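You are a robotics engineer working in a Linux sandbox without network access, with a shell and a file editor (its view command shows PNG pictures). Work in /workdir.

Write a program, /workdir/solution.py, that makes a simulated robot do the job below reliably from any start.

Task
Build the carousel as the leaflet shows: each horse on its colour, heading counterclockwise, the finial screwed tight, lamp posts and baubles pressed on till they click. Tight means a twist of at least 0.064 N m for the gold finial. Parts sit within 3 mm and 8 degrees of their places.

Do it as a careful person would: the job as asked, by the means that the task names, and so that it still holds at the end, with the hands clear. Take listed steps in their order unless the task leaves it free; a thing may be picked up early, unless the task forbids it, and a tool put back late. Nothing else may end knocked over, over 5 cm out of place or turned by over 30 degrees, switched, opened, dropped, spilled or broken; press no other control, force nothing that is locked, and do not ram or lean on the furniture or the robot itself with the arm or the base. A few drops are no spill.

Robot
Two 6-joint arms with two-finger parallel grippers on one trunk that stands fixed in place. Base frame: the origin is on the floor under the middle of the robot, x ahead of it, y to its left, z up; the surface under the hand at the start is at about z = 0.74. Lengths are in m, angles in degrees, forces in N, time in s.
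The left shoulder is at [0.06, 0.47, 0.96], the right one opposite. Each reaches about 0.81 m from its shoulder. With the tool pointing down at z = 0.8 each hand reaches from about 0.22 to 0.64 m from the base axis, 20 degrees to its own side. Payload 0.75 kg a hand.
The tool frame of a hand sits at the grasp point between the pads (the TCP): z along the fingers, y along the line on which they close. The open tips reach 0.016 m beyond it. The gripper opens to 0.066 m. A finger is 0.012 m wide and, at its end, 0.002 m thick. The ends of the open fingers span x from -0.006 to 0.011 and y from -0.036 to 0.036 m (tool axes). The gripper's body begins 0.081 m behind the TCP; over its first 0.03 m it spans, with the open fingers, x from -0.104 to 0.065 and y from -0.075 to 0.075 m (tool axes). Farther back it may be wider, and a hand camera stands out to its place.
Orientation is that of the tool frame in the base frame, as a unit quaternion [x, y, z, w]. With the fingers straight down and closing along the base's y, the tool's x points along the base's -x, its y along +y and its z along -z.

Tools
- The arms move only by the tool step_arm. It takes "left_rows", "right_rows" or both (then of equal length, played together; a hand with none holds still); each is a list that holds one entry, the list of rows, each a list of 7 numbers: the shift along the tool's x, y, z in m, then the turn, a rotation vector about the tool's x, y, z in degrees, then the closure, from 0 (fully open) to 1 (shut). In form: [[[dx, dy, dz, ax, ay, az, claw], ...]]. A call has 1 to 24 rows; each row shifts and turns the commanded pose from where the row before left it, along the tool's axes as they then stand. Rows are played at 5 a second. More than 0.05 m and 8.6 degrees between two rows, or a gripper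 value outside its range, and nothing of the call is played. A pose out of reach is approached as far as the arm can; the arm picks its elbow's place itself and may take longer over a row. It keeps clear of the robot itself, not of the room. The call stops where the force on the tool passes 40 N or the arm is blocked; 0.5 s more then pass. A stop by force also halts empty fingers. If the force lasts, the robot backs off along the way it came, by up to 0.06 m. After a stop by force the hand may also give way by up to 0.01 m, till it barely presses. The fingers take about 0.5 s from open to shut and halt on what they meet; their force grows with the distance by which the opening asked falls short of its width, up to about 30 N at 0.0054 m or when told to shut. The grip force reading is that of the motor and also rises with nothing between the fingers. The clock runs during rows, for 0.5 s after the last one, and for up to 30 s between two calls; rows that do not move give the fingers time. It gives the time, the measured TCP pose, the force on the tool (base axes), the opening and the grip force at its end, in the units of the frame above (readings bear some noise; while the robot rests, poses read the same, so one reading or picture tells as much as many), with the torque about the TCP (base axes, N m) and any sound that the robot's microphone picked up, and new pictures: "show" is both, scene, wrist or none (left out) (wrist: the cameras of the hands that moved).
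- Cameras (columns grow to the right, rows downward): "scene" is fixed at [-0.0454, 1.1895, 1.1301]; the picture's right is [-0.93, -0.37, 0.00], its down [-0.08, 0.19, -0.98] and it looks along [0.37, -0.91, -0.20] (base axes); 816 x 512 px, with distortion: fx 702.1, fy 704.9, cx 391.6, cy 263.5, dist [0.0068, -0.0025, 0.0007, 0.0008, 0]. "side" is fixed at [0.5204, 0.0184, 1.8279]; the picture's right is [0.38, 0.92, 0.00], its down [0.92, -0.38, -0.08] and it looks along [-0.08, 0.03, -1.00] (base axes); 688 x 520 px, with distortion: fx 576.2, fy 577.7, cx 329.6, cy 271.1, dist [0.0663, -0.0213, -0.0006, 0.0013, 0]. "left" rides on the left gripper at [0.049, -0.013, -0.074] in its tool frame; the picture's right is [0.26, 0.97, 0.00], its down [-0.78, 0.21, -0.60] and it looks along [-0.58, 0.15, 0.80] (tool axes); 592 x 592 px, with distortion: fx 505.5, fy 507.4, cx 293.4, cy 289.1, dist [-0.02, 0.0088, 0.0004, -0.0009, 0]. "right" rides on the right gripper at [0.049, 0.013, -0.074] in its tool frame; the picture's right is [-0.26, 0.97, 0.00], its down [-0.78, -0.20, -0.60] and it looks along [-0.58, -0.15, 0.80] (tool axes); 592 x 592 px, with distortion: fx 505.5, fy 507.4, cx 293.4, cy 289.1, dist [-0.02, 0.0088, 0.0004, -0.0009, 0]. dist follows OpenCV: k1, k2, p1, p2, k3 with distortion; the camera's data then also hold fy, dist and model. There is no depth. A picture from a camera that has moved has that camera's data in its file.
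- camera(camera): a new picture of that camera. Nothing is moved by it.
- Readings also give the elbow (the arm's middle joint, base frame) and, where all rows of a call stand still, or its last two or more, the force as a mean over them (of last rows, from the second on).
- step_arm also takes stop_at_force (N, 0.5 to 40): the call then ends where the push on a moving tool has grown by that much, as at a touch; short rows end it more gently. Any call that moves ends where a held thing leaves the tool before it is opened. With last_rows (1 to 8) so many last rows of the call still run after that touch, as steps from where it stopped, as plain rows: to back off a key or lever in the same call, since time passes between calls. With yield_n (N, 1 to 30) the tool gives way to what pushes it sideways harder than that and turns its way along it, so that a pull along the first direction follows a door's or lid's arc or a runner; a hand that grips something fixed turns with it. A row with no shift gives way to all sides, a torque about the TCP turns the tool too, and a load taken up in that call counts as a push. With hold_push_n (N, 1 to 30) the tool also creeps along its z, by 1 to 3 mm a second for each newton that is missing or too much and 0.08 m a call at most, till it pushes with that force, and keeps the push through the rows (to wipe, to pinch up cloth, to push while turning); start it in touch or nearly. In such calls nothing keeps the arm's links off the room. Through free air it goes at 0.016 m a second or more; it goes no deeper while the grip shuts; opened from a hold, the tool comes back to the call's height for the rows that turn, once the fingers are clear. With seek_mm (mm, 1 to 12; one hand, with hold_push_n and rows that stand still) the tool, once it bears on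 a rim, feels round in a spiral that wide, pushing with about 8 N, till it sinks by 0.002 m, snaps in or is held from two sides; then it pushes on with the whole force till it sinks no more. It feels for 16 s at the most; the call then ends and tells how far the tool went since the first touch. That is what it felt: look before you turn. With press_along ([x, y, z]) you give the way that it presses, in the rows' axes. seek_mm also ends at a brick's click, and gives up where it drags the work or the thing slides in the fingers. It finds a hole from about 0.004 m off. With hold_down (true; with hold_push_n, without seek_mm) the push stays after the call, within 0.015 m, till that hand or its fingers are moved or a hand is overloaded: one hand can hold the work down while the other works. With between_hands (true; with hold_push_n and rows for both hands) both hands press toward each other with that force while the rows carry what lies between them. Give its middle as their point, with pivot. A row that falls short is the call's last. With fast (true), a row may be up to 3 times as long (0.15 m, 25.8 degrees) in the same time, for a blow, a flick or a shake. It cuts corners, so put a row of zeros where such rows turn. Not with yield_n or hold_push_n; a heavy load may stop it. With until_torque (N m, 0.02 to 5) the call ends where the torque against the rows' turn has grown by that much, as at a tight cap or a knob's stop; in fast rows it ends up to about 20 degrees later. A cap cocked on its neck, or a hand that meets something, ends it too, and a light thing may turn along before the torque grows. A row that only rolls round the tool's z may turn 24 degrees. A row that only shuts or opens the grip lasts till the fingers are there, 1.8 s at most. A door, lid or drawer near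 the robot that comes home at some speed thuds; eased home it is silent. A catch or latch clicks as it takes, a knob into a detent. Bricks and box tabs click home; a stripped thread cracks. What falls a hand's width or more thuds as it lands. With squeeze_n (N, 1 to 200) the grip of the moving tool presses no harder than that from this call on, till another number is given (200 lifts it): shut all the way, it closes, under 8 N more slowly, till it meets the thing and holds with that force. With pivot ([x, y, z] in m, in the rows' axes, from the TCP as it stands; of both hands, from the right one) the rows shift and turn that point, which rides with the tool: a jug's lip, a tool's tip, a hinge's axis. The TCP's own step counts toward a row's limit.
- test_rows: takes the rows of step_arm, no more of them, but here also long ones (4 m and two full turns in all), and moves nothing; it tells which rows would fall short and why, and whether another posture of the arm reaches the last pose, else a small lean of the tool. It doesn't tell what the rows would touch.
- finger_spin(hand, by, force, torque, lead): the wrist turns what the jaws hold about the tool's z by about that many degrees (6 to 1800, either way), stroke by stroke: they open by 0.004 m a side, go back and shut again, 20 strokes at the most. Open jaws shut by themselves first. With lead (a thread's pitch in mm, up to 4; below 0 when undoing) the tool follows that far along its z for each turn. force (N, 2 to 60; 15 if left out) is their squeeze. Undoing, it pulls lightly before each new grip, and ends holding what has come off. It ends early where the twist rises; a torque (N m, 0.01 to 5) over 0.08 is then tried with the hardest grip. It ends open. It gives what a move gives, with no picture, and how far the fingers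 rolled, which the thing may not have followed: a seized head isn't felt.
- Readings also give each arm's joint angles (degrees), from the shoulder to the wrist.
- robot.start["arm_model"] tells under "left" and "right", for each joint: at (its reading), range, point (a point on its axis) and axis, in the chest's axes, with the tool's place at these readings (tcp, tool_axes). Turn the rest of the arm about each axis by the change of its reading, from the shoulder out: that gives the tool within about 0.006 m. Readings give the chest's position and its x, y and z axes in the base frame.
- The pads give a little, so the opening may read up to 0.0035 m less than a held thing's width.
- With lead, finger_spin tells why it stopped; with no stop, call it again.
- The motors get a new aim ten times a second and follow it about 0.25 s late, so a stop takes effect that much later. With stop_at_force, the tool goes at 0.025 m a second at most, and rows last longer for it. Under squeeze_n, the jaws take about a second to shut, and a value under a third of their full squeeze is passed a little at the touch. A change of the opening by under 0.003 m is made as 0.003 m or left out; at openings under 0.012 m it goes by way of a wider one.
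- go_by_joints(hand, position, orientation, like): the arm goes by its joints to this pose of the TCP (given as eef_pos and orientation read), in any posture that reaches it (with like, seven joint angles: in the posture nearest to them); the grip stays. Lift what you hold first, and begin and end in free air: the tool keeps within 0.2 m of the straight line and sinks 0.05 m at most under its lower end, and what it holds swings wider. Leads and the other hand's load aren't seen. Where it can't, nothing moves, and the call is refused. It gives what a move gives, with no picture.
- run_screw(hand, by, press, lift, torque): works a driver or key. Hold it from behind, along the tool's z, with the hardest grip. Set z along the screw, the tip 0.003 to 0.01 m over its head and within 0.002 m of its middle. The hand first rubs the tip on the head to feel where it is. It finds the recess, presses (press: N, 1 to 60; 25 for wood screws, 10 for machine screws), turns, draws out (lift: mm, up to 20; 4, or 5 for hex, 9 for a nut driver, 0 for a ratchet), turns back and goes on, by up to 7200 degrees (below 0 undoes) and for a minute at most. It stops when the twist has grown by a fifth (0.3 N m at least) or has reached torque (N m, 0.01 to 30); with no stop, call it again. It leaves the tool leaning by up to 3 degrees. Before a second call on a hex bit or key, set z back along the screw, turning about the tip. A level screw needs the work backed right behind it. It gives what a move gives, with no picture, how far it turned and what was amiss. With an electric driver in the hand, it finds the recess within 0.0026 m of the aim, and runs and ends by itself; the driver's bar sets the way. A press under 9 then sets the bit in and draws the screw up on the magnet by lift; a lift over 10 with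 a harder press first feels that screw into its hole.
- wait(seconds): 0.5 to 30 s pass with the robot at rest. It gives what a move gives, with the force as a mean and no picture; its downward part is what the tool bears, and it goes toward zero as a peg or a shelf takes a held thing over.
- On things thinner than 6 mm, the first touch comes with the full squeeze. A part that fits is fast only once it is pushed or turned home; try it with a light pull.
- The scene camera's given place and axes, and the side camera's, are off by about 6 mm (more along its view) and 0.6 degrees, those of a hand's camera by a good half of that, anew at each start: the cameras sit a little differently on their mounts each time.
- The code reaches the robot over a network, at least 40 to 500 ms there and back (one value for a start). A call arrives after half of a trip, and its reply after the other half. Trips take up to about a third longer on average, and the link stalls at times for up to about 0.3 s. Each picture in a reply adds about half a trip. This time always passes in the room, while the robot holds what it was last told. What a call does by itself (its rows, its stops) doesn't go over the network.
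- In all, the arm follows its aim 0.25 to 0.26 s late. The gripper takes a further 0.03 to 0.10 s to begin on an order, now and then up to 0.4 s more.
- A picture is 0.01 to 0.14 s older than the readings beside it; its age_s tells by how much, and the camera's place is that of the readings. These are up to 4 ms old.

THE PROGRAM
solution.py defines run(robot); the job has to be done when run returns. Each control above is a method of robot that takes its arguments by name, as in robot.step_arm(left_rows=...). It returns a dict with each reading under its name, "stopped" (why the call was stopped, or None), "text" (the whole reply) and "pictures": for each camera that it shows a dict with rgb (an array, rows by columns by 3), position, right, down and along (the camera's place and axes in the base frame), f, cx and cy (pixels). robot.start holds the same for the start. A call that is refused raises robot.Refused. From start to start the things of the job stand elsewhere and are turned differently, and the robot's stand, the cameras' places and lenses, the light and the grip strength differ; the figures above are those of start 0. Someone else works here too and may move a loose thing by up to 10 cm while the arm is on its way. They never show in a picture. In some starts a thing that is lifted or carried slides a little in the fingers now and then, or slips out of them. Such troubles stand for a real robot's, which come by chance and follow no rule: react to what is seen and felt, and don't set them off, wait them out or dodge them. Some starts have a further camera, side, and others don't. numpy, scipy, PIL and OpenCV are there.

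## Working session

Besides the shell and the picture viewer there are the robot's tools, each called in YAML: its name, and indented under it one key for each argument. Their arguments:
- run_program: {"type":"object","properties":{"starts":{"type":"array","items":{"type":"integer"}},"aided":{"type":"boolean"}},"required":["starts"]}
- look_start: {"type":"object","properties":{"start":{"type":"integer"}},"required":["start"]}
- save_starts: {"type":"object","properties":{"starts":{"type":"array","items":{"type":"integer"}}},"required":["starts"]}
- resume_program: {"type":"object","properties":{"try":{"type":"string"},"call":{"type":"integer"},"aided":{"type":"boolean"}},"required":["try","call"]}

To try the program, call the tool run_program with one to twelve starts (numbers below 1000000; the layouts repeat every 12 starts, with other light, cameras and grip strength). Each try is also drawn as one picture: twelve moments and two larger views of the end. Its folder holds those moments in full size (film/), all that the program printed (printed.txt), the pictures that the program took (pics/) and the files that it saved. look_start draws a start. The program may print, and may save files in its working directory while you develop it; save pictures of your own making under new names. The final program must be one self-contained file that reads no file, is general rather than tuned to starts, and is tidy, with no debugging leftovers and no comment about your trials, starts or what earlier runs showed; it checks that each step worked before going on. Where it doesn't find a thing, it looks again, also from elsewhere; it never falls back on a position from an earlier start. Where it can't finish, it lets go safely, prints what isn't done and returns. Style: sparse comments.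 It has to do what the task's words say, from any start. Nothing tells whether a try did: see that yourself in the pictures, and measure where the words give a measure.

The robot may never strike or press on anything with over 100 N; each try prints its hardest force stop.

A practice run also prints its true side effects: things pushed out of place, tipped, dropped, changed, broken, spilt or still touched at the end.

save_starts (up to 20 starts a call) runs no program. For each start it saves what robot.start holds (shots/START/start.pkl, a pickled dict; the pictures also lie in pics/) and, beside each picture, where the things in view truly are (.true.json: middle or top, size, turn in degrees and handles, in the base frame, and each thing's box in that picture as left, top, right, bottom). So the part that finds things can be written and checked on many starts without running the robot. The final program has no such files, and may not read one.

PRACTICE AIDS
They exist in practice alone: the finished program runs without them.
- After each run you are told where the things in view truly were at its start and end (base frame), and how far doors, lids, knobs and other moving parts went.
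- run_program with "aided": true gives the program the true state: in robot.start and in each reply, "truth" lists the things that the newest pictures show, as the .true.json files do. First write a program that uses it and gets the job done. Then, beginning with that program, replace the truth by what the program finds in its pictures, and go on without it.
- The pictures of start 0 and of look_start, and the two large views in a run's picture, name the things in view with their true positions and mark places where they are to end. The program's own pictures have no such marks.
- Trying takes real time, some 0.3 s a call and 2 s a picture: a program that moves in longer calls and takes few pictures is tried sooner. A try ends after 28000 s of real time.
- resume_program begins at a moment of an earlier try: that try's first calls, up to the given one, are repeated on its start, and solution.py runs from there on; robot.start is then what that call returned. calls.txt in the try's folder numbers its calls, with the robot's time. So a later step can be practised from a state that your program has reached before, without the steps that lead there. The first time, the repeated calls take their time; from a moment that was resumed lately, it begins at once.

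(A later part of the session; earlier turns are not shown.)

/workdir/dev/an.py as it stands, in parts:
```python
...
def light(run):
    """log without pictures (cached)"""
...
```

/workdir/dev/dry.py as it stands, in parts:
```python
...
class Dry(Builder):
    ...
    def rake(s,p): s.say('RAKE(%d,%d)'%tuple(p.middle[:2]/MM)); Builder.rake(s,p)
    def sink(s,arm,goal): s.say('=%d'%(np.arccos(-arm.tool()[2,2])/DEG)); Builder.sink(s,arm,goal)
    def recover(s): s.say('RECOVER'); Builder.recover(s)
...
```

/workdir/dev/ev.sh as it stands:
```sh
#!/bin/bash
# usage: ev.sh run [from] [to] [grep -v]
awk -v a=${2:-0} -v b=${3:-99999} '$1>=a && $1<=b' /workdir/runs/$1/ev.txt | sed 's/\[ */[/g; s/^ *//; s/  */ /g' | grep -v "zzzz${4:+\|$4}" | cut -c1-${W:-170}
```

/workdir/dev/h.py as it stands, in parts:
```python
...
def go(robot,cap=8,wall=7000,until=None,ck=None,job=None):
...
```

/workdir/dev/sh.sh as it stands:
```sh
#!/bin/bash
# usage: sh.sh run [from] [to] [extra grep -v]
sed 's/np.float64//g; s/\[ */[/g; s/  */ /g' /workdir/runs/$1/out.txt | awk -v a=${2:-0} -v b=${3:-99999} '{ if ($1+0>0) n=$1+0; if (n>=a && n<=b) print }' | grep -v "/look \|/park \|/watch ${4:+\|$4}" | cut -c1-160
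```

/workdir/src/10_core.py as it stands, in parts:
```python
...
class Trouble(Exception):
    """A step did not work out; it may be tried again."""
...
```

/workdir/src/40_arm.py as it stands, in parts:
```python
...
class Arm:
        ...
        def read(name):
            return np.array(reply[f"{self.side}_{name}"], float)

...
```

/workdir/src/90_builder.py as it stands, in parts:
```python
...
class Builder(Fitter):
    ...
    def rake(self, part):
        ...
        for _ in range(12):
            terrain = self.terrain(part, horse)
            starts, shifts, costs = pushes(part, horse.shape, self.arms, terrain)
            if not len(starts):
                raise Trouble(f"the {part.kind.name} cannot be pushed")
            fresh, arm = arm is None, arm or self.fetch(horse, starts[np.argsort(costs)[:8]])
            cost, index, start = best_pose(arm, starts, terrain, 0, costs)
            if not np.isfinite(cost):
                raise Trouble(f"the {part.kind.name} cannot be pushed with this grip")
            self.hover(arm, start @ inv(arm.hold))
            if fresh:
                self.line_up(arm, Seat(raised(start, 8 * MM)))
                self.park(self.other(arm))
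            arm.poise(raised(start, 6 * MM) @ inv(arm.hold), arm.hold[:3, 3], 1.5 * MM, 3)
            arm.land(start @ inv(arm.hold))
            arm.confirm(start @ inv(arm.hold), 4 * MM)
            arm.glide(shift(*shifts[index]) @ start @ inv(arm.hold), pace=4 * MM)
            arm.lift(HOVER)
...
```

```bash
cd /workdir/dev; sed -i 's/Builder.sink(s,arm,goal)/return Builder.sink(s,arm,goal)/' dry.py; python3 - <<'E'
p='/workdir/src/90_builder.py'; s=open(p).read()
s=s.replace('''                raise Trouble(f"the {part.kind.name} cannot be pushed with this grip")
''','''                break
''')
open(p,'w').write(s)
E
(python3 dry.py 0 1 2 3 4 5 > d1.txt 2>&1 &) ; timeout 560 python3 dry.py 6 7 8 9 10 11 > d2.txt 2>&1; sleep 10; cat d1.txt d2.txt | cut -c1-700
```

```text
0 done 16 cpu 106 sim 1400 calls 784 lapo:r15 _ RAKE(128,-168) whho:r46 ->(128,-206) v RAKE(104,-26) teho:l40 ->(112,-12) v RAKE(112,-12) teho:l53 ->(109,3) ->(109,41) v ba:l45 _ RAKE(140,13) teho:l40 ->(140,51) v ba:l29 _ lapo:l14 _ lapo:l49 =39 lapo:r27 =61 lapo:l7 _ lapo:l49 =39 lapo:r40 _ lapo:r49 =40 puho:r46 v puho:l24 =24 whho:l47 =46 teho:l24 =25 piho:l14 =14 loco:r0 v loco:l15 =15 upco:r47 =46 ca:l18 =25 fi:l15 =80 stroke150 ba:l8 =75 ba:l14 =14 ba:l21 =61 ba:l51 _ ba:r29 =54 
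   at step set_in enter line_up watch move_to_best move travel
1 done 16 cpu 84 sim 1208 calls 678 RAKE(113,19) teho:r40 ->(83,43) ->(64,76) ->(32,95) v lapo:r29 _ lapo:l27 =62 lapo:r0 _ lapo:r36 =53 lapo:r40 _ lapo:l36 =53 lapo:r40 _ lapo:l14 _ lapo:r16 =75 puho:r24 =24 whho:r24 =24 teho:r15 =15 piho:r14 =14 loco:r14 =14 upco:r35 =54 ca:r32 =32 fi:l32 =53 stroke142 ba:l21 =61 ba:l28 =54 ba:l25 _ ba:r50 =32 ba:l50 v ba:r15 =14 
2 done 16 cpu 48 sim 994 calls 566 lapo:r42 _ lapo:l42 =47 lapo:l40 =50 lapo:r35 _ lapo:r36 =54 lapo:r40 _ lapo:r49 =39 puho:l25 =24 whho:l15 =14 teho:l25 =24 piho:r46 =47 loco:r43 v loco:l15 =14 upco:r54 =54 ca:l25 =25 fi:l45 =39 stroke142 ba:l7 =75 ba:l25 =24 ba:l15 =15 ba:l29 =54 
3 done 16 cpu 73 sim 1096 calls 620 lapo:r25 _ RAKE(110,-7) puho:r40 ->(110,-45) v lapo:r18 =47 lapo:r36 =54 lapo:r25 _ lapo:l49 =39 lapo:r20 _ lapo:r36 =53 puho:r24 =24 whho:r25 =24 teho:r15 =15 piho:r0 =0 loco:r14 =15 upco:r14 =15 ca:r32 =32 fi:l11 =75 stroke150 ba:l10 =74 ba:l32 =54 ba:l36 v ba:r24 =24 ba:r22 _ ba:r50 =33 
   at step inspect watch move_to_best move travel
4 done 16 cpu 57 sim 989 calls 568 lapo:r0 _ lapo:l49 =39 lapo:r29 _ lapo:l42 =46 lapo:r36 =54 lapo:r29 _ lapo:l49 =39 puho:r15 v puho:r40 =39 whho:r39 =39 teho:r24 =25 piho:r25 =25 loco:r33 =33 upco:r32 =32 ca:l39 =39 fi:l52 =33 stroke90 ba:l49 =33 ba:l35 =46 ba:l31 =54 ba:l38 =47 
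   at step set_in enter
Trouble: the lamp post does not go in.
   at step set_in enter
Trouble: the lamp post does not go in.
   at step set_in enter
Trouble: the lamp post does not go in.
FAIL the lamp post does not go in
5 done 0 cpu 42 sim 603 calls 349 lapo:r35 _ RAKE(137,-84) piho:r47 ->(137,-122) ->(137,-160) v RAKE(105,13) piho:r53 ->(99,50) ->(99,88) v lapo:r42 =46 =46 =47 =47 =47 =47 RECOVER v lapo:r47 =46 =46 =46 =46 =47 =47 RECOVER v lapo:r47 =46 =47 =47 =47 =46 =46 
6 done 16 cpu 66 sim 1021 calls 584 lapo:l45 _ RAKE(136,105) teho:l46 ->(136,143) v lapo:r0 _ lapo:l42 =47 lapo:l36 =53 lapo:r28 =62 lapo:r14 =75 puho:r39 =40 whho:l25 =25 teho:r24 =24 piho:r25 =25 loco:r40 =40 upco:r33 =33 ca:l32 =40 fi:l24 =62 stroke82 ba:l20 =62 ba:l24 =25 ba:r29 =43 ba:l35 _ ba:l50 =32 
   at step inspect watch move_to_best move travel
7 done 16 cpu 51 sim 984 calls 561 lapo:r14 _ lapo:l42 =47 lapo:r28 =62 lapo:r27 =61 lapo:r35 _ lapo:l49 =39 puho:l47 =46 whho:l40 =39 teho:l25 =24 piho:l32 =33 loco:r0 v loco:l15 =14 upco:r47 =47 ca:l25 =25 fi:l33 =75 stroke142 ba:l20 =62 ba:l8 =74 ba:l36 =46 ba:r50 v ba:l15 =14 
8 done 16 cpu 73 sim 1126 calls 638 RAKE(136,75) teho:l74 ->(136,113) ->(136,151) ->(136,189) v lapo:r0 _ lapo:l27 =62 lapo:r16 =74 lapo:r30 _ lapo:r42 =46 lapo:r38 =32 puho:l40 =39 whho:r39 =39 teho:r24 =25 piho:r25 =25 loco:r32 =32 upco:r33 =32 ca:l39 =39 fi:l39 =40 stroke90 ba:l7 =89 ba:r25 _ ba:r50 =32 ba:l29 ? ->(-167,101) ba:l42 =39 ba:l35 _ ba:r35 =47 
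9 done 16 cpu 67 sim 1088 calls 620 RAKE(116,27) piho:l54 ->(103,63) v ba:l42 _ lapo:l30 _ lapo:l36 =53 lapo:r32 =32 lapo:r0 _ lapo:r50 =39 lapo:r4 _ lapo:r50 =40 puho:r46 =46 whho:r39 =40 teho:r25 =24 piho:l24 =24 loco:r50 =39 upco:r33 =32 ca:l38 =47 fi:l15 _ fi:r53 =33 stroke82 ba:l10 =74 ba:l36 =46 ba:r31 =54 ba:l22 =61 
10 done 16 cpu 74 sim 1209 calls 682 lapo:r35 _ RAKE(109,49) piho:r46 ->(102,11) v RAKE(102,11) whho:r40 ->(115,1) v lapo:r35 _ lapo:r0 _ lapo:l15 =75 lapo:l0 _ lapo:r27 =61 lapo:r36 =53 lapo:r50 =40 puho:r24 =24 whho:r24 =24 teho:r14 =14 piho:r0 =0 loco:r15 =14 upco:r15 =14 ca:l54 =54 fi:l32 =53 stroke150 ba:l20 =61 ba:l10 _ ba:r42 =39 ba:r29 _ ba:r50 =32 ba:l35 _ ba:r42 =40 
11 done 16 cpu 80 sim 1151 calls 648 ba:r35 v RAKE(113,37) piho:r46 ->(113,0) v ba:r29 _ lapo:r15 _ lapo:r49 =40 lapo:r0 _ lapo:r50 =40 lapo:r0 _ lapo:r49 =40 lapo:r28 =61 puho:r25 =25 whho:r24 =24 teho:r14 =14 piho:r0 =0 loco:r14 =15 upco:r43 =46 ca:l62 =61 fi:l54 =53 stroke150 ba:r15 =14 ba:r21 =61 ba:l20 =61 ba:l15 _ ba:r50 =32 
```

```bash
cd /workdir; ls runs/024_start7/ck_*; W=150 bash dev/ev.sh 024_start7 500 900 | tail -42; head -5 runs/024_start7/calls.txt; tail -3 dev/d1.txt | cut -c1-500
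```

```text
runs/024_start7/ck_0213.9.pkl
runs/024_start7/ck_0302.2.pkl
runs/024_start7/ck_0354.1.pkl
runs/024_start7/ck_0445.6.pkl
runs/024_start7/ck_0557.1.pkl
runs/024_start7/ck_0632.7.pkl
runs/024_start7/ck_0690.5.pkl
runs/024_start7/ck_0749.9.pkl
runs/024_start7/ck_0828.8.pkl
runs/024_start7/ck_0886.7.pkl
runs/024_start7/ck_0946.6.pkl
runs/024_start7/ck_1054.0.pkl
runs/024_start7/ck_1074.5.pkl
runs/024_start7/ck_1087.5.pkl
502 t887 inspect -> (0.1,-0.2,0.2) [0.2 -0.1 0.7] [true-(-0.1,0.1,-0.2) tilt0 yaw0 vs tilt0 yaw0]
502 t887 step 7 pinkH ck=886.7 cpu123 wall1834 mem313
502 t887 grasp pinkH (-116.5,-128.8,-5.6) l az 7 lean 32 roll 0 camover op15
506 t896 sight -> (-116.8,-128.7,-5.5) [true-(-0.6,-0.7,-0.5) tilt0 yaw45 vs tilt0 yaw45]
512 t906 feel_hold -> op2.7 [true-(0.3,-0.8,-0.9) tilt1 yaw45 vs tilt2 yaw45]
526 t924 line_up -> az -126 lean 35 roll 0 camover [true-(0.3,0.8,0.3) tilt2 yaw-90 vs tilt2 yaw-89]
530 t934 peck -> True (-0.4,-0.1,7.3)
533 t937 sink -> (0.4,-0.6,-1.0)
540 t947 inspect -> (0.0,-0.3,0.2) [0. -0.4 -0.2] [true-(1.0,1.3,-0.2) tilt0 yaw-90 vs tilt0 yaw-90]
540 t947 step 8 lower ck=946.6 cpu129 wall1955 mem313
540 t947 examine lower(-54.7,-379.0,-25.2)
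546 t957 sight -> (-54.8,-379.0,-25.0) [true-(-0.2,-0.0,0.1) tilt0 yaw88 vs tilt0 yaw-1]
546 t957 grasp lower (-54.8,-379.0,-25.0) r az -9 lean 0 roll 0 camover op45
550 t964 sight -> (-55.2,-378.7,-24.7) [true-(0.2,-0.3,-0.2) tilt0 yaw88 vs tilt0 yaw-1]
557 t976 feel_hold -> op32.9 [true-(-0.5,0.4,-0.9) tilt1 yaw88 vs tilt0 yaw-1]
557 t976 put_down (-282.0,-123.5,-60.0) tilt0 ()
565 t990 grasp lower (-282.0,-123.5,-34.9) l az -172 lean 15 roll 0 camover op45
570 t998 sight -> (-279.7,-116.3,-26.4) [true-(-1.3,-1.7,1.5) tilt0 yaw89 vs tilt2 yaw0]
570 t998 grasp lower (-279.7,-116.3,-26.4) l az -167 lean 12 roll 0 camover op45
573 t1002 sight -> (-279.1,-116.4,-26.5) [true-(-1.9,-1.6,1.5) tilt0 yaw89 vs tilt3 yaw0]
579 t1012 feel_hold -> op32.9 [true-(0.1,-0.8,0.4) tilt0 yaw89 vs tilt0 yaw0]
587 t1025 line_up -> az -78 lean 12 roll 0 camover [true-(0.8,0.3,0.2) tilt1 yaw180 vs tilt0 yaw87]
592 t1039 peck -> True (0.0,-0.0,6.1)
595 t1042 sink -> (0.1,0.0,-0.7)
603 t1054 inspect -> (-0.3,0.3,-0.2) [1.1 0.4 2. ] [true-(0.3,-0.3,0.2) tilt0 yaw-178 vs tilt1 yaw92]
603 t1054 step 9 upper ck=1054.0 cpu141 wall2164 mem313
603 t1054 examine upper(-205.5,-162.5,-8.0)
629 t1074 TROUBLE the right arm finds no free way @ step set_in examine look_at move travel
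629 t1074 recover 
630 t1074 find 
630 t1074 step 9 upper ck=1074.5 cpu142 wall2193 mem313
630 t1074 examine upper(-205.5,-162.5,-8.0)
652 t1086 TROUBLE the right arm finds no free way @ step set_in examine look_at move travel
652 t1086 recover 
653 t1088 find 
653 t1088 step 9 upper ck=1087.5 cpu143 wall2217 mem313
653 t1088 examine upper(-205.5,-162.5,-8.0)
674 t1098 TROUBLE the right arm finds no free way @ step set_in examine look_at move travel
674 t1098 END too many troubles cpu143
1 1.6 s go_by_joints
2 4.0 s go_by_joints
3 4.9 s step_arm
4 10.3 s go_by_joints
5 11.2 s step_arm
Trouble: the lamp post does not go in.
FAIL the lamp post does not go in
5 done 0 cpu 42 sim 603 calls 349 lapo:r35 _ RAKE(137,-84) piho:r47 ->(137,-122) ->(137,-160) v RAKE(105,13) piho:r53 ->(99,50) ->(99,88) v lapo:r42 =46 =46 =47 =47 =47 =47 RECOVER v lapo:r47 =46 =46 =46 =46 =47 =47 RECOVER v lapo:r47 =46 =47 =47 =47 =46 =46 
```

```bash
cd /workdir; grep -a "^5 done" dev/d1.txt | cut -c1-600; grep -n " 105[2-5]\.[0-9] s" runs/024_start7/calls.txt; cat > solution.py <<'E'
import sys
sys.path.insert(0,'/workdir/dev')
from h import *
def run(robot): go(robot,cap=3,wall=3000,ck='024_start7/ck_1054.0.pkl')
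E
```

```text
5 done 0 cpu 42 sim 603 calls 349 lapo:r35 _ RAKE(137,-84) piho:r47 ->(137,-122) ->(137,-160) v RAKE(105,13) piho:r53 ->(99,50) ->(99,88) v lapo:r42 =46 =46 =47 =47 =47 =47 RECOVER v lapo:r47 =46 =46 =46 =46 =47 =47 RECOVER v lapo:r47 =46 =47 =47 =47 =46 =46 
595:595 1053.1 s go_by_joints
596:596 1054.0 s step_arm
```

resume_program:
  try: "024_start7"
  call: 596
  aided: true

```text
start 7: the program ran to its end; ended at 1927 s after 418 calls; force stops 0; side effects: none; picture: runs/025_start7/film.png
truly, at the start (base frame, m): pink horse middle [0.411, -0.026, 0.784], turned 45.0 degrees; teal horse middle [0.412, 0.04, 0.784], turned 43.0 degrees; purple horse middle [0.406, -0.172, 0.784], turned -7.0 degrees; white horse middle [0.403, -0.133, 0.784], turned -170.0 degrees; lower column middle [0.47, -0.279, 0.765], turned 88.0 degrees; upper column middle [0.53, -0.195, 0.797], turned -90.0 degrees; striped canopy middle [0.447, 0.307, 0.775], turned 107.0 degrees; lamp post middle [0.601, -0.048, 0.759], turned -144.0 degrees; lamp post middle [0.565, -0.089, 0.759], turned -65.0 degrees; lamp post middle [0.622, -0.085, 0.759], turned -26.0 degrees; lamp post middle [0.634, -0.186, 0.759], turned 68.0 degrees; gold finial middle [0.552, 0.473, 0.749], turned 177.0 degrees; purple bauble middle [0.598, 0.362, 0.76], turned -37.0 degrees; purple bauble middle [0.583, 0.398, 0.76], turned -165.0 degrees; purple bauble middle [0.637, -0.044, 0.76], turned 77.0 degrees; purple bauble middle [0.571, 0.288, 0.76], turned -107.0 degrees
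truly, at the end (base frame, m): pink horse middle [0.477, 0.092, 0.824], turned -91.0 degrees; teal horse middle [0.529, 0.052, 0.824], turned -1.0 degrees; purple horse middle [0.574, 0.104, 0.824], turned 90.0 degrees; white horse middle [0.522, 0.148, 0.824], turned 179.0 degrees; lower column middle [0.525, 0.1, 0.805], turned 179.0 degrees; upper column middle [0.525, 0.101, 0.872], turned -92.0 degrees; striped canopy middle [0.526, 0.101, 0.893], turned -90.0 degrees; lamp post middle [0.479, 0.148, 0.813], turned 10.0 degrees; lamp post middle [0.573, 0.147, 0.813], turned 176.0 degrees; lamp post middle [0.247, -0.083, 0.747], turned 102.0 degrees; lamp post middle [0.572, 0.053, 0.813], turned -98.0 degrees; gold finial middle [0.526, 0.101, 0.933], turned 132.0 degrees; purple bauble middle [0.526, 0.155, 0.902], turned 90.0 degrees; purple bauble middle [0.58, 0.101, 0.902], turned 85.0 degrees; purple bauble middle [0.472, 0.101, 0.902], turned -68.0 degrees; purple bauble middle [0.526, 0.047, 0.902], turned 174.0 degrees
done 16 t1926 ok
```

```bash
cd /workdir; W=170 bash dev/ev.sh 025_start7 0 900; cat runs/025_start7/printed.txt | tail -5
```

```text
0 t1051 step 9 upper ck=1050.8 cpu2 wall0 mem167
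0 t1051 examine upper(-205.5,-162.5,-8.0)
8 t1063 sight -> (-203.8,-158.1,1.5) [true-(-0.2,0.1,0.5) tilt0 yaw-86 vs tilt0 yaw7]
8 t1063 grasp upper (-203.8,-158.1,1.5) l az -77 lean 15 roll 0 camunder op45
13 t1072 sight -> (-203.8,-156.7,2.7) [true-(-0.2,-1.3,-0.7) tilt0 yaw-86 vs tilt1 yaw53]
19 t1082 feel_hold -> op32.1 [true-(0.2,-1.3,-0.5) tilt0 yaw-86 vs tilt0 yaw54]
28 t1097 line_up -> az -34 lean 14 roll 0 camunder [true-(0.4,0.4,-0.3) tilt2 yaw-48 vs tilt1 yaw58]
39 t1120 line_up -> az 0 lean 16 roll 1 camunder [true-(0.2,0.2,-0.2) tilt1 yaw-15 vs tilt1 yaw69]
49 t1141 line_up -> az -69 lean 15 roll 0 camunder [true-(0.8,0.5,0.5) tilt1 yaw-82 vs tilt1 yaw6]
52 t1152 peck -> True (0.4,0.3,5.5)
55 t1155 sink -> True (0.7,-0.5,-0.5)
63 t1167 inspect -> (-0.3,0.7,0.0) [-1.4 -0.6 -0.7] [true-(1.0,0.2,0.2) tilt0 yaw-86 vs tilt0 yaw1]
63 t1167 step 10 canopy ck=1167.0 cpu23 wall240 mem187
63 t1167 grasp canopy (-78.4,207.3,-14.9) l az -170 lean 24 roll 0 camover op41
68 t1176 sight -> (-77.8,207.0,-14.7) [true-(-0.2,0.0,-0.3) tilt0 yaw107 vs tilt0 yaw-163]
74 t1186 feel_hold -> op27.9 [true-(0.4,0.0,-0.0) tilt0 yaw107 vs tilt0 yaw-163]
82 t1200 line_up -> az -3 lean 25 roll 0 camover [true-(0.9,-0.1,1.0) tilt0 yaw-86 vs tilt0 yaw3]
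86 t1210 peck -> True (0.4,0.7,50.2)
93 t1219 sink -> True (0.3,-0.3,-0.4)
100 t1229 inspect -> (-0.6,0.6,0.8) [0.1 -0.2 0.2] [true-(0.6,-0.4,-0.6) tilt0 yaw-86 vs tilt0 yaw4]
100 t1229 step 11 finial ck=1228.9 cpu28 wall385 mem191
100 t1229 grasp finial (27.5,373.2,-41.2) l az 131 lean 33 roll -7 camunder op35
105 t1241 sight -> (28.3,373.1,-40.7) [true-(-1.3,-0.1,-0.3) tilt108 yaw177 vs tilt107 yaw-127]
111 t1251 feel_hold -> op22.8 [true-(-1.0,-0.1,0.3) tilt109 yaw173 vs tilt107 yaw-127]
119 t1266 line_up -> az -108 lean 74 roll 0 camover [true-(0.2,-0.4,0.5) tilt1 yaw-125 vs tilt1 yaw161]
121 t1272 peck -> True (0.5,1.2,-0.3)
124 t1275 sink -> True (-0.2,0.1,-0.3)
133 t1288 inspect -> (0.5,-0.3,0.0) [0.1 0.5 -0. ] [true-(-0.1,0.0,-0.5) tilt0 yaw-125 vs tilt0 yaw161]
143 t1313 twist_once -> False z131.8 n20 sq14 op23.4 M[-0.11 -0.05 0.07]
148 t1330 twist_once -> False z131.5 n20 sq14 op23.2 M[0.04 -0.09 0.1 ]
153 t1345 twist_once -> False z131.3 n20 sq14 op22.6 M[0. -0.12 0.12]
158 t1359 twist_once -> False z130.9 n20 sq14 op22.6 M[-0.14 -0.11 0.09]
163 t1373 twist_once -> False z130.3 n20 sq14 op23.0 M[-0.08 -0.07 0.11]
168 t1387 twist_once -> False z129.8 n20 sq14 op23.2 M[-0.08 -0.01 0.08]
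173 t1400 twist_once -> False z129.4 n20 sq14 op23.4 M[-0.14 -0.02 0.1 ]
178 t1414 twist_once -> False z129.2 n20 sq14 op23.2 M[-0.16 -0.1 0.09]
183 t1430 twist_once -> False z128.8 n20 sq14 op22.8 M[-0.07 -0.03 0.09]
188 t1447 twist_once -> False z128.4 n20 sq14 op22.6 M[-0.03 -0.2 0.13]
193 t1461 twist_once -> False z128.2 n20 sq14 op22.8 M[-0.09 -0.07 0.13]
198 t1476 twist_once -> False z127.7 n20 sq14 op23.2 M[-0.13 -0.09 0.11]
203 t1494 twist_once -> False z127.2 n20 sq14 op23.4 M[-0.13 -0.1 0.13]
208 t1511 twist_once -> False z126.7 n20 sq14 op23.2 M[-0.15 -0.02 0.12]
213 t1524 twist_once -> False z126.6 n20 sq14 op22.8 M[-0.13 -0.07 0.09]
218 t1541 STOPPED twist_once/n3 stopped in row 19 (left hand): the torque grew by the amount asked; the commanded pose is now the measured one
218 t1541 twist_once -> True z126.1 n20 sq14 op22.6 M[0.05 0.07 -0.12]
228 t1564 twist_once -> False z126.0 n20 sq18 op23.0 M[-0.08 -0.01 0.25]
233 t1574 STOPPED twist_once/n3 stopped in row 3 (left hand): the torque grew by the amount asked; the commanded pose is now the measured one
233 t1574 twist_once -> True z126.0 n20 sq18 op23.0 M[-0.06 -0.11 -0.07]
243 t1596 twist_once -> False z126.0 n20 sq18 op23.0 M[-0.05 0.05 0.3 ]
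248 t1611 STOPPED twist_once/n3 stopped in row 18 (left hand): the held thing left the tool; the commanded pose is now the measured one
248 t1611 twist_once -> True z126.0 n20 sq18 op9.1 M[0.06 -0.14 0.07]
259 t1630 STOPPED twist_once/n3 stopped in row 3 (left hand): the torque grew by the amount asked; the commanded pose is now the measured one
259 t1630 twist_once -> True z126.0 n20 sq22 op23.0 M[-0.07 -0.14 -0.07]
261 t1633 step 12 bauble ck=1632.7 cpu39 wall1631 mem202
261 t1633 grasp bauble (57.9,297.8,-30.1) l az -165 lean 7 roll 0 camover op27
265 t1639 sight -> (58.1,297.6,-29.9) [true-(0.2,0.4,-0.1) tilt83 yaw-165 vs tilt81 yaw1]
271 t1649 feel_hold -> op14.4 [true-(-0.4,0.5,0.4) tilt83 yaw178 vs tilt81 yaw1]
279 t1662 line_up -> az -93 lean 74 roll -1 camunder [true-(-0.1,-0.1,-0.0) tilt1 yaw85 vs tilt1 yaw-94]
290 t1682 peck -> True (1.7,0.1,2.7)
297 t1691 line_up -> az -93 lean 76 roll -3 camunder [true-(-0.5,0.0,-0.4) tilt2 yaw86 vs tilt3 yaw-94]
301 t1700 peck -> True (-0.1,0.5,0.5)
304 t1704 sink -> True (0.5,0.3,0.3)
307 t1707 HEARD snap
307 t1707 press -> clicks+1 z-floor 2.1 F[6. -2. 9.]
310 t1711 step 13 bauble ck=1711.1 cpu45 wall1869 mem203
310 t1711 grasp bauble (73.0,262.4,-30.2) l az -36 lean 20 roll 0 camunder op27
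315 t1720 sight -> (73.4,262.1,-30.5) [true-(-0.6,0.1,0.5) tilt83 yaw-37 vs tilt81 yaw-51]
321 t1730 feel_hold -> op14.4 [true-(-0.8,-0.1,0.4) tilt83 yaw-34 vs tilt83 yaw-56]
329 t1744 line_up -> az -89 lean 63 roll 0 camover [true-(0.4,-0.0,-0.2) tilt0 yaw91 vs tilt1 yaw87]
334 t1755 peck -> True (-0.5,0.3,0.2)
337 t1759 sink -> True (0.6,-0.1,0.1)
338 t1760 HEARD snap
338 t1760 press -> clicks+1 z-floor 1.5 F[-4. 2. 9.]
341 t1764 step 14 bauble ck=1763.8 cpu50 wall1986 mem207
341 t1764 grasp bauble (46.1,187.8,-29.5) l az -106 lean 33 roll 0 camunder op27
346 t1773 sight -> (46.5,188.2,-29.5) [true-(-0.4,0.1,-0.5) tilt83 yaw-107 vs tilt81 yaw-179]
352 t1784 feel_hold -> op14.4 [true-(0.6,0.5,0.3) tilt82 yaw-121 vs tilt82 yaw177]
362 t1813 line_up -> az -3 lean 48 roll 0 camover [true-(0.5,0.0,-0.4) tilt0 yaw175 vs tilt1 yaw150]
367 t1825 peck -> True (-0.7,-1.5,1.9)
375 t1848 line_up -> az -1 lean 48 roll -2 camover [true-(-0.8,-0.6,0.1) tilt3 yaw175 vs tilt1 yaw150]
378 t1856 peck -> True (-0.1,-0.8,1.5)
381 t1859 sink -> True (-0.3,-1.9,-0.1)
382 t1860 HEARD snap
382 t1860 press -> clicks+1 z-floor 3.2 F[-0. -1. 9.]
385 t1864 step 15 bauble ck=1864.2 cpu80 wall2222 mem207
385 t1864 grasp bauble (112.5,-144.3,-30.5) r az 29 lean 40 roll 0 camover op37
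391 t1877 sight -> (112.4,-144.9,-29.6) [true-(-0.5,-0.4,-0.4) tilt83 yaw77 vs tilt82 yaw-91]
398 t1890 feel_hold -> op14.4 [true-(-0.4,0.1,0.9) tilt93 yaw119 vs tilt90 yaw-63]
406 t1904 line_up -> az 77 lean 50 roll -2 camunder [true-(0.4,-0.2,0.3) tilt3 yaw-69 vs tilt2 yaw89]
409 t1913 peck -> True (-0.2,-0.2,1.5)
412 t1917 sink -> True (-1.2,1.1,-1.6)
413 t1918 HEARD snap
413 t1918 press -> clicks+1 z-floor 0.4 F[-5. -3. 10.]
416 t1922 withdraw 
418 t1926 ok cpu88
done 16 t1926 ok
```

View /workdir/runs/025_start7/film.png

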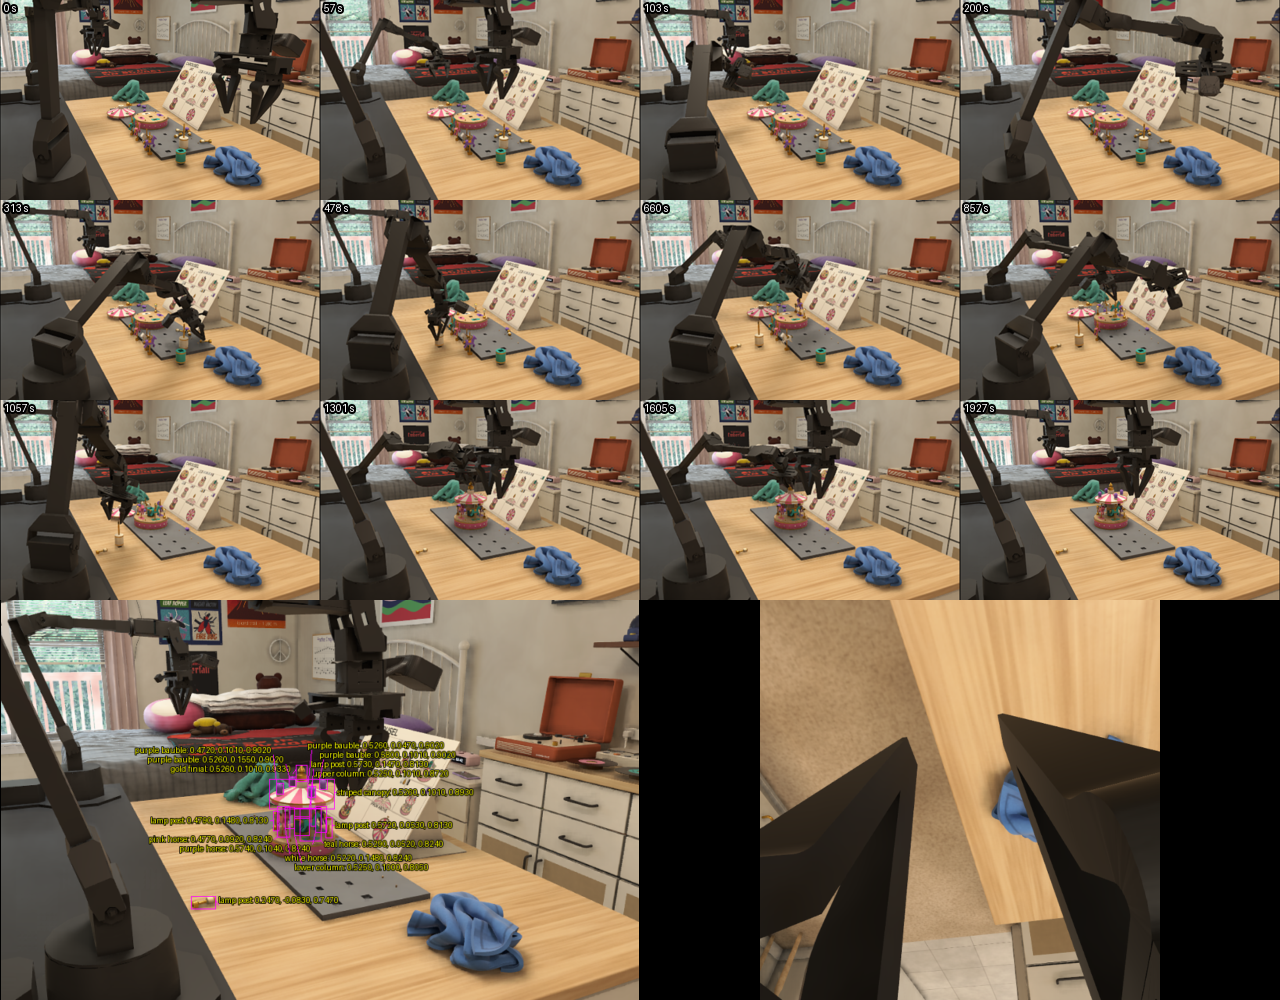

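```bash
cd /workdir; W=150 bash dev/ev.sh 024_start7 100 400 "feel_hold" ; tail -3 runs/025_start7/calls.txt
```

```text
111 t214 seek -> missing lower
111 t214 seek -> missing 
111 t214 map_bench -> 52 views cpu71 canopy(-78,207,t0) purpleH(-122,-271,t0) pinkH(-116,-128,t0) tealH(-115,-62,t0) lower(-54,-379,t2) upper(5,-295,t
111 t214 make_way ck=213.9
111 t214 step 0 post ck=213.9 cpu73 wall497 mem312
111 t214 grasp post (40.2,-189.2,-30.9) r az 24 lean 14 roll 0 camunder op24
115 t231 sight -> (40.2,-189.0,-30.6) [true-(-0.2,0.0,-0.4) tilt90 yaw-65 vs tilt89 yaw-65]
121 t241 put_down (-160.1,-1.0,-43.2) tilt90 ()
128 t252 grasp post (-180.0,-12.5,-43.2) l az 30 lean 49 roll 0 camunder op24
133 t261 sight -> (-182.0,-12.9,-42.2) [true-(2.0,0.9,-0.8) tilt90 yaw-60 vs tilt89 yaw-60]
147 t286 line_up -> az 11 lean 38 roll -1 camover [true-(-0.1,0.3,0.3) tilt1 yaw176 vs tilt0 yaw45]
150 t293 peck -> True (0.3,-0.1,2.3)
155 t298 HEARD snap
155 t298 press -> clicks+1 z-floor 4.1 F[-7. 5. 18.]
158 t302 step 1 post ck=302.2 cpu79 wall685 mem313
158 t302 grasp post (109.7,-286.1,-31.4) r az -22 lean 28 roll 0 camover op24
163 t311 sight -> (109.8,-286.0,-31.3) [true-(0.2,-0.0,0.3) tilt90 yaw68 vs tilt89 yaw-111]
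179 t335 line_up -> az 71 lean 60 roll 1 camunder [true-(-0.5,-0.2,-0.2) tilt1 yaw-97 vs tilt1 yaw-120]
182 t343 peck -> True (-0.2,0.3,2.9)
189 t350 HEARD snap
189 t350 press -> clicks+1 z-floor 4.9 F[-0. 0. 22.]
192 t354 step 2 post ck=354.1 cpu83 wall807 mem313
192 t354 grasp post (75.5,-148.0,-31.5) r az 29 lean 35 roll 0 camunder op57
197 t365 sight -> (75.6,-148.5,-30.8) [true-(0.4,0.5,-0.2) tilt90 yaw-144 vs tilt89 yaw36]
203 t375 put_down (-301.9,-108.0,-43.3) tilt90 ()
210 t388 grasp post (-282.0,-96.5,-43.3) l az -150 lean 49 roll 0 camunder op24
215 t398 sight -> (-277.9,-95.2,-42.3) [true-(-2.1,-1.8,-0.7) tilt90 yaw120 vs tilt89 yaw-59]
229 t423 line_up -> az -133 lean 38 roll 0 camover [true-(0.5,1.0,0.1) tilt1 yaw17 vs tilt1 yaw-165]
235 t436 peck -> True (-0.2,0.4,2.3)
241 t442 HEARD snap
241 t442 press -> clicks+1 z-floor 4.3 F[-7. 3. 19.]
244 t446 step 3 post ck=445.6 cpu89 wall964 mem313
244 t446 open_up post(99.0,-184.2,-34.3)
244 t446 move_aside upper(5.1,-295.0,8.1)
244 t446 grasp upper (5.1,-295.0,8.1) r az 137 lean 1 roll 0 camover op45
249 t455 sight -> (5.3,-295.2,8.0) [true-(-0.3,0.2,-1.0) tilt0 yaw-90 vs tilt1 yaw-3]
255 t466 set_aside right
255 t466 put_down (-205.5,-162.5,-60.0) tilt0 ()
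263 t479 grasp post (99.0,-184.2,-34.3) r az 50 lean 35 roll 0 camover op28
267 t486 sight -> (97.7,-184.7,-31.9) [true-(0.3,-0.3,0.9) tilt90 yaw-26 vs tilt91 yaw154]
273 t496 put_down (-301.9,-135.0,-43.2) tilt90 ()
280 t508 grasp post (-282.0,-123.5,-43.2) l az -150 lean 49 roll 0 camunder op24
285 t516 sight -> (-284.3,-122.8,-41.8) [true-(-2.7,-2.2,-1.2) tilt90 yaw-47 vs tilt89 yaw-48]
285 t516 grasp post (-284.3,-122.8,-41.8) l az -137 lean 49 roll 0 camunder op24
288 t520 sight -> (-284.7,-122.0,-42.1) [true-(-2.3,-3.0,-0.9) tilt90 yaw-47 vs tilt89 yaw-47]
302 t543 line_up -> az -4 lean 39 roll 0 camover [true-(-0.0,0.4,0.1) tilt1 yaw-173 vs tilt1 yaw-127]
304 t548 peck -> True (-0.7,0.6,2.4)
309 t553 HEARD snap
309 t553 press -> clicks+1 z-floor 3.5 F[-2. 1. 16.]
312 t557 step 4 purpleH ck=557.1 cpu96 wall1171 mem313
312 t557 grasp purpleH (-122.9,-271.2,-6.2) l az -74 lean 47 roll 0 camover op15
317 t569 sight -> (-123.0,-270.6,-6.1) [true-(-0.7,-0.9,0.1) tilt0 yaw-7 vs tilt0 yaw-6]
337 t598 line_up -> az 22 lean 47 roll 0 camover [true-(0.3,-0.8,-0.5) tilt0 yaw90 vs tilt0 yaw90]
343 t610 peck -> True (0.0,-0.8,7.6)
346 t614 TROUBLE the purple horse sticks @ build persist step set_in sink
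346 t614 recover 
348 t616 set_aside left
348 t616 put_down (-178.5,-11.0,-50.0) tilt0 ()
357 t633 find 
357 t633 step 4 purpleH ck=632.7 cpu100 wall1335 mem313
357 t633 grasp purpleH (-178.4,-10.8,-6.0) l az -97 lean 24 roll 0 camover op15
361 t641 sight -> (-180.0,-12.3,-4.4) [true-(-0.4,-0.8,-1.6) tilt0 yaw59 vs tilt0 yaw59]
375 t665 line_up -> az -68 lean 24 roll 0 camover [true-(1.1,-0.6,0.2) tilt1 yaw90 vs tilt0 yaw90]
380 t676 peck -> True (-0.5,0.3,5.9)
383 t679 sink -> (-0.2,-0.5,-1.9)
391 t690 inspect -> (-0.1,0.1,0.1) [0.1 -0.2 0.7] [true-(0.1,-1.1,-0.1) tilt0 yaw90 vs tilt0 yaw90]
391 t690 step 5 whiteH ck=690.5 cpu105 wall1440 mem313
391 t690 grasp whiteH (-118.3,-232.1,-6.3) l az -73 lean 40 roll 0 camunder op15
395 t701 sight -> (-118.4,-232.1,-6.0) [true-(1.1,-0.1,0.0) tilt0 yaw-170 vs tilt0 yaw-170]
1012 1921.5 s step_arm
1013 1924.2 s go_by_joints
1014 1926.5 s go_by_joints
```

```bash
cd /workdir/dev; cat > t51.py <<'E'
from an import *
for run,ns in(('024_start7',(587,603)),('025_start7',(0,8,28))):
    L=light(run)
    for n in ns:
        r=L[n][2]
        if r and r.get('truth'): print(run,n,[(tuple(np.round((np.array(t['centre'])-(.525,.1,.79))/MM).astype(int).tolist()),t['tilt']) for t in r['truth'] if 'post' in t['name']])
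E
python3 t51.py; cd ..; bash dev/sh.sh 025_start7 208 262 | cut -c1-170
```

```text
024_start7 587 [((-46, 47, 23), 0), ((48, 47, 23), 0), ((-47, -47, 23), 0), ((47, -47, 23), 0)]
024_start7 603 [((-46, 47, 23), 0), ((48, 47, 23), 0), ((-47, -47, 23), 0), ((47, -47, 23), 0)]
025_start7 0 [((-46, 47, 23), 0), ((48, 47, 23), 0), ((-278, -183, -43), 90), ((47, -47, 23), 0)]
025_start7 8 [((-46, 47, 23), 0), ((48, 47, 23), 0), ((-278, -183, -43), 90), ((47, -47, 23), 0)]
025_start7 28 [((-46, 47, 23), 0), ((48, 47, 23), 0), ((-278, -183, -43), 90), ((47, -47, 23), 0)]
208 t1511 twist_once/n3 l op23.2 g13 F[-11. 5. 1.] tool [1. 2.9 147.8]
# twist_once -> False z126.7 n20 sq14 op23.2 M[-0.15 -0.02 0.12]
209 t1512 screw/n3 l op35.2 g0 F[5. -3. 2.] tool [1.5 3.6 146.3]
210 t1516 screw/n3 l op35.2 g0 F[-8. 11. -1.] tool [-2.9 -0.8 147.6]
211 t1517 look/n3 l op35.2 g0 F[-8. 10. -2.] tool [-2.9 -0.7 147.8]
 refine measure/best_fit finial q0.72 [0.3 -0. 126.6] tilt [-0.3 -0.1] change [0.7 -0.3 -0.2] [0.1 -0.3 -0. ] [0]
212 t1520 twist_once/n3 l op22.8 g12 F[9. -12. 5.] tool [-1.8 -1.7 147.1]
213 t1524 twist_once/n3 l op22.8 g13 F[-11. 4. 0.] tool [1.1 3.2 147. ]
# twist_once -> False z126.6 n20 sq14 op22.8 M[-0.13 -0.07 0.09]
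214 t1525 screw/n3 l op34.8 g0 F[-6. 2. 1.] tool [1.3 3.8 146.4]
215 t1530 screw/n3 l op34.8 g0 F[-9. 12. -0.] tool [-3.1 -0.6 147.7]
216 t1531 look/n3 l op34.8 g0 F[-10. 13. -1.] tool [-3.2 -0.5 147.6]
 refine measure/best_fit finial q0.73 [0. -0. 126.1] tilt [-0.6 -0.3] change [0.5 -0.2 -0.5] [0.3 -0.6 -0. ] [0]
217 t1533 twist_once/n3 l op22.6 g12 F[-1. 1. 0.] tool [-2.8 -1.7 147.5]
218 t1541 twist_once/n3 l op22.6 g12 F[10. -4. 3.] tool [1.4 3.3 146.9] STOP stopped in row 19 (left hand): the torque grew by the amount asked; the commanded p
# STOPPED twist_once/n3 stopped in row 19 (left hand): the torque grew by the amount asked; the commanded pose is now the measured one
# twist_once -> True z126.1 n20 sq14 op22.6 M[0.05 0.07 -0.12]
219 t1542 screw/n3 l op34.6 g0 F[8. -3. 0.] tool [1.6 3.6 146. ]
220 t1544 lift/n3 l op34.6 g0 F[0. 0. -3.] tool [1.5 4.6 195.4]
221 t1545 screw/n3 l op34.6 g0 F[1. -1. -5.] tool [1.5 4.6 195.6]
222 t1548 hover/n3 l op34.6 g0 F[-9. 12. -4.] tool [-6. 2.3 243.2]
223 t1548 hover/n3 l op34.6 g0 F[2. -2. 2.] tool [-2.1 -1.2 184.5]
224 t1551 land/n3 l op34.6 g0 F[12. -14. 2.] tool [-3.2 -1.9 156.9]
225 t1553 land/n3 l op34.6 g0 F[12. -16. -0.] tool [-3.1 -1.9 147.8]
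226 t1554 look/n3 l op34.6 g0 F[11. -14. 0.] tool [-3.1 -1.9 147.7]
 refine measure/best_fit finial q0.72 [0.1 0. 125.8] tilt [-0.8 -0.4] change [0.5 -0.2 -0.3] [0.4 -0.8 -0. ] [0]
227 t1556 twist_once/n3 l op23.0 g16 F[12. -14. 0.] tool [-3.2 -0.9 148.2]
228 t1564 twist_once/n3 l op23.0 g16 F[-13. 6. 0.] tool [1.5 3.9 147.4]
# twist_once -> False z126.0 n20 sq18 op23.0 M[-0.08 -0.01 0.25]
229 t1565 screw/n3 l op35.0 g0 F[-14. 6. -1.] tool [1.2 4.6 145.4]
230 t1569 screw/n3 l op35.0 g0 F[-9. 13. -1.] tool [-3. -1.2 147. ]
231 t1570 look/n3 l op35.0 g0 F[-10. 13. -2.] tool [-3. -1.2 147.2]
 refine measure/best_fit finial q0.71 [0. -0. 125.8] tilt [-0.9 -0.5] change [0.5 -0.3 -0.2] [0.5 -0.9 -0. ] [0]
232 t1572 twist_once/n3 l op23.0 g16 F[-9. 13. -1.] tool [-2.9 -1.3 147.1]
233 t1574 twist_once/n3 l op23.0 g16 F[-8. 10. -1.] tool [-2.9 0.5 147.4] STOP stopped in row 3 (left hand): the torque grew by the amount asked; the commanded 
# STOPPED twist_once/n3 stopped in row 3 (left hand): the torque grew by the amount asked; the commanded pose is now the measured one
# twist_once -> True z126.0 n20 sq18 op23.0 M[-0.06 -0.11 -0.07]
234 t1575 screw/n3 l op35.0 g0 F[2. -3. 2.] tool [-2.3 -0.1 147.7]
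235 t1577 lift/n3 l op35.0 g0 F[-1. 0. -4.] tool [-0.4 0.7 197.8]
236 t1578 screw/n3 l op35.0 g0 F[-0. 1. -3.] tool [-0.4 0.5 199.5]
237 t1579 hover/n3 l op35.0 g0 F[-10. 14. -2.] tool [-2.9 -0.8 183. ]
238 t1581 land/n3 l op35.0 g0 F[12. -14. 1.] tool [-2.8 -2.4 157. ]
239 t1584 land/n3 l op35.0 g0 F[11. -14. 1.] tool [-2.8 -0.5 156.4]
240 t1586 land/n3 l op35.0 g0 F[12. -14. -0.] tool [-2.8 -0.8 146.9]
241 t1587 look/n3 l op35.0 g0 F[12. -15. 1.] tool [-2.8 -0.7 147. ]
 refine measure/best_fit finial q0.72 [0.6 0. 125.8] tilt [-0.2 0.1] change [1. -0.2 -0.1] [-0.1 -0.2 -0. ] [0]
242 t1589 twist_once/n3 l op22.6 g16 F[12. -14. 0.] tool [-3.6 -0.5 147.5]
243 t1596 twist_once/n3 l op23.0 g16 F[-14. 6. 0.] tool [1.3 3.5 146.6]
# twist_once -> False z126.0 n20 sq18 op23.0 M[-0.05 0.05 0.3 ]
244 t1597 screw/n3 l op34.8 g0 F[-13. 7. -2.] tool [0.7 4.4 145.3]
245 t1602 screw/n3 l op34.8 g0 F[-8. 12. -1.] tool [-3.6 -0.3 146.4]
246 t1603 look/n3 l op34.8 g0 F[-9. 12. -2.] tool [-3.5 -0.3 146.6]
 refine measure/best_fit finial q0.72 [0.2 0. 125.9] tilt [-0.1 0.1] change [0.6 -0.2 -0.1] [-0.1 -0.1 -0. ] [0]
247 t1605 twist_once/n3 l op22.8 g16 F[2. -3. 2.] tool [-3.4 -1.5 146. ]
248 t1611 twist_once/n3 l op9.1 g16 F[-4. 1. -1.] tool [-3.7 -1.8 149.8] STOP stopped in row 18 (left hand): the held thing left the tool; the commanded pose is
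# STOPPED twist_once/n3 stopped in row 18 (left hand): the held thing left the tool; the commanded pose is now the measured one
# twist_once -> True z126.0 n20 sq18 op9.1 M[0.06 -0.14 0.07]
249 t1613 screw/n3 l op35.2 g0 F[-3. 2. 0.] tool [-4.2 -1.7 149.8]
250 t1614 lift/n3 l op35.2 g0 F[0. -1. -4.] tool [-4.3 -1.4 198.9]
251 t1615 screw/n3 l op35.2 g0 F[4. -3. -3.] tool [-4.2 -1.4 199.3]
252 t1617 hover/n3 l op35.2 g0 F[-12. 12. -5.] tool [32.1 27.8 249.7]
253 t1619 hover/n3 l op35.2 g0 F[-4. 6. -0.] tool [-4.6 -2.1 181.4]
254 t1621 land/n3 l op35.2 g0 F[12. -13. 0.] tool [-3. -2.4 157. ]
255 t1623 land/n3 l op35.2 g0 F[13. -15. 1.] tool [-3.4 -2.3 155.5]
256 t1626 land/n3 l op35.2 g0 F[11. -15. 0.] tool [-2.8 -0.7 147.5]
257 t1626 look/n3 l op35.2 g0 F[12. -14. 0.] tool [-3. -0.4 147.9]
 refine measure/best_fit finial q0.70 [-0.1 -0.1 125.8] tilt [-0.9 -0.5] change [0.3 -0.4 -0.2] [0.5 -0.9 -0. ] [0]
258 t1629 twist_once/n3 l op22.6 g20 F[11. -14. 0.] tool [-3.2 -0.3 148.4]
259 t1630 twist_once/n3 l op23.0 g20 F[-8. 9. 1.] tool [-3. 2.3 148.5] STOP stopped in row 3 (left hand): the torque grew by the amount asked; the commanded pos
# STOPPED twist_once/n3 stopped in row 3 (left hand): the torque grew by the amount asked; the commanded pose is now the measured one
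# twist_once -> True z126.0 n20 sq22 op23.0 M[-0.07 -0.14 -0.07]
260 t1631 screw/n3 l op35.0 g0 F[-8. 9. -1.] tool [-3.4 2.8 149.6]
261 t1633 lift/n3 l op35.0 g0 F[0. 1. -3.] tool [-1.6 3.1 199.2]
# step 12 bauble ck=1632.7 cpu39 wall1631 mem202
# grasp bauble (57.9,297.8,-30.1) l az -165 lean 7 roll 0 camover op27
262 t1635 grasp/n3 l op65.9 g0 F[6. -7. -1.] tool [-1.3 2.4 203. ]
```

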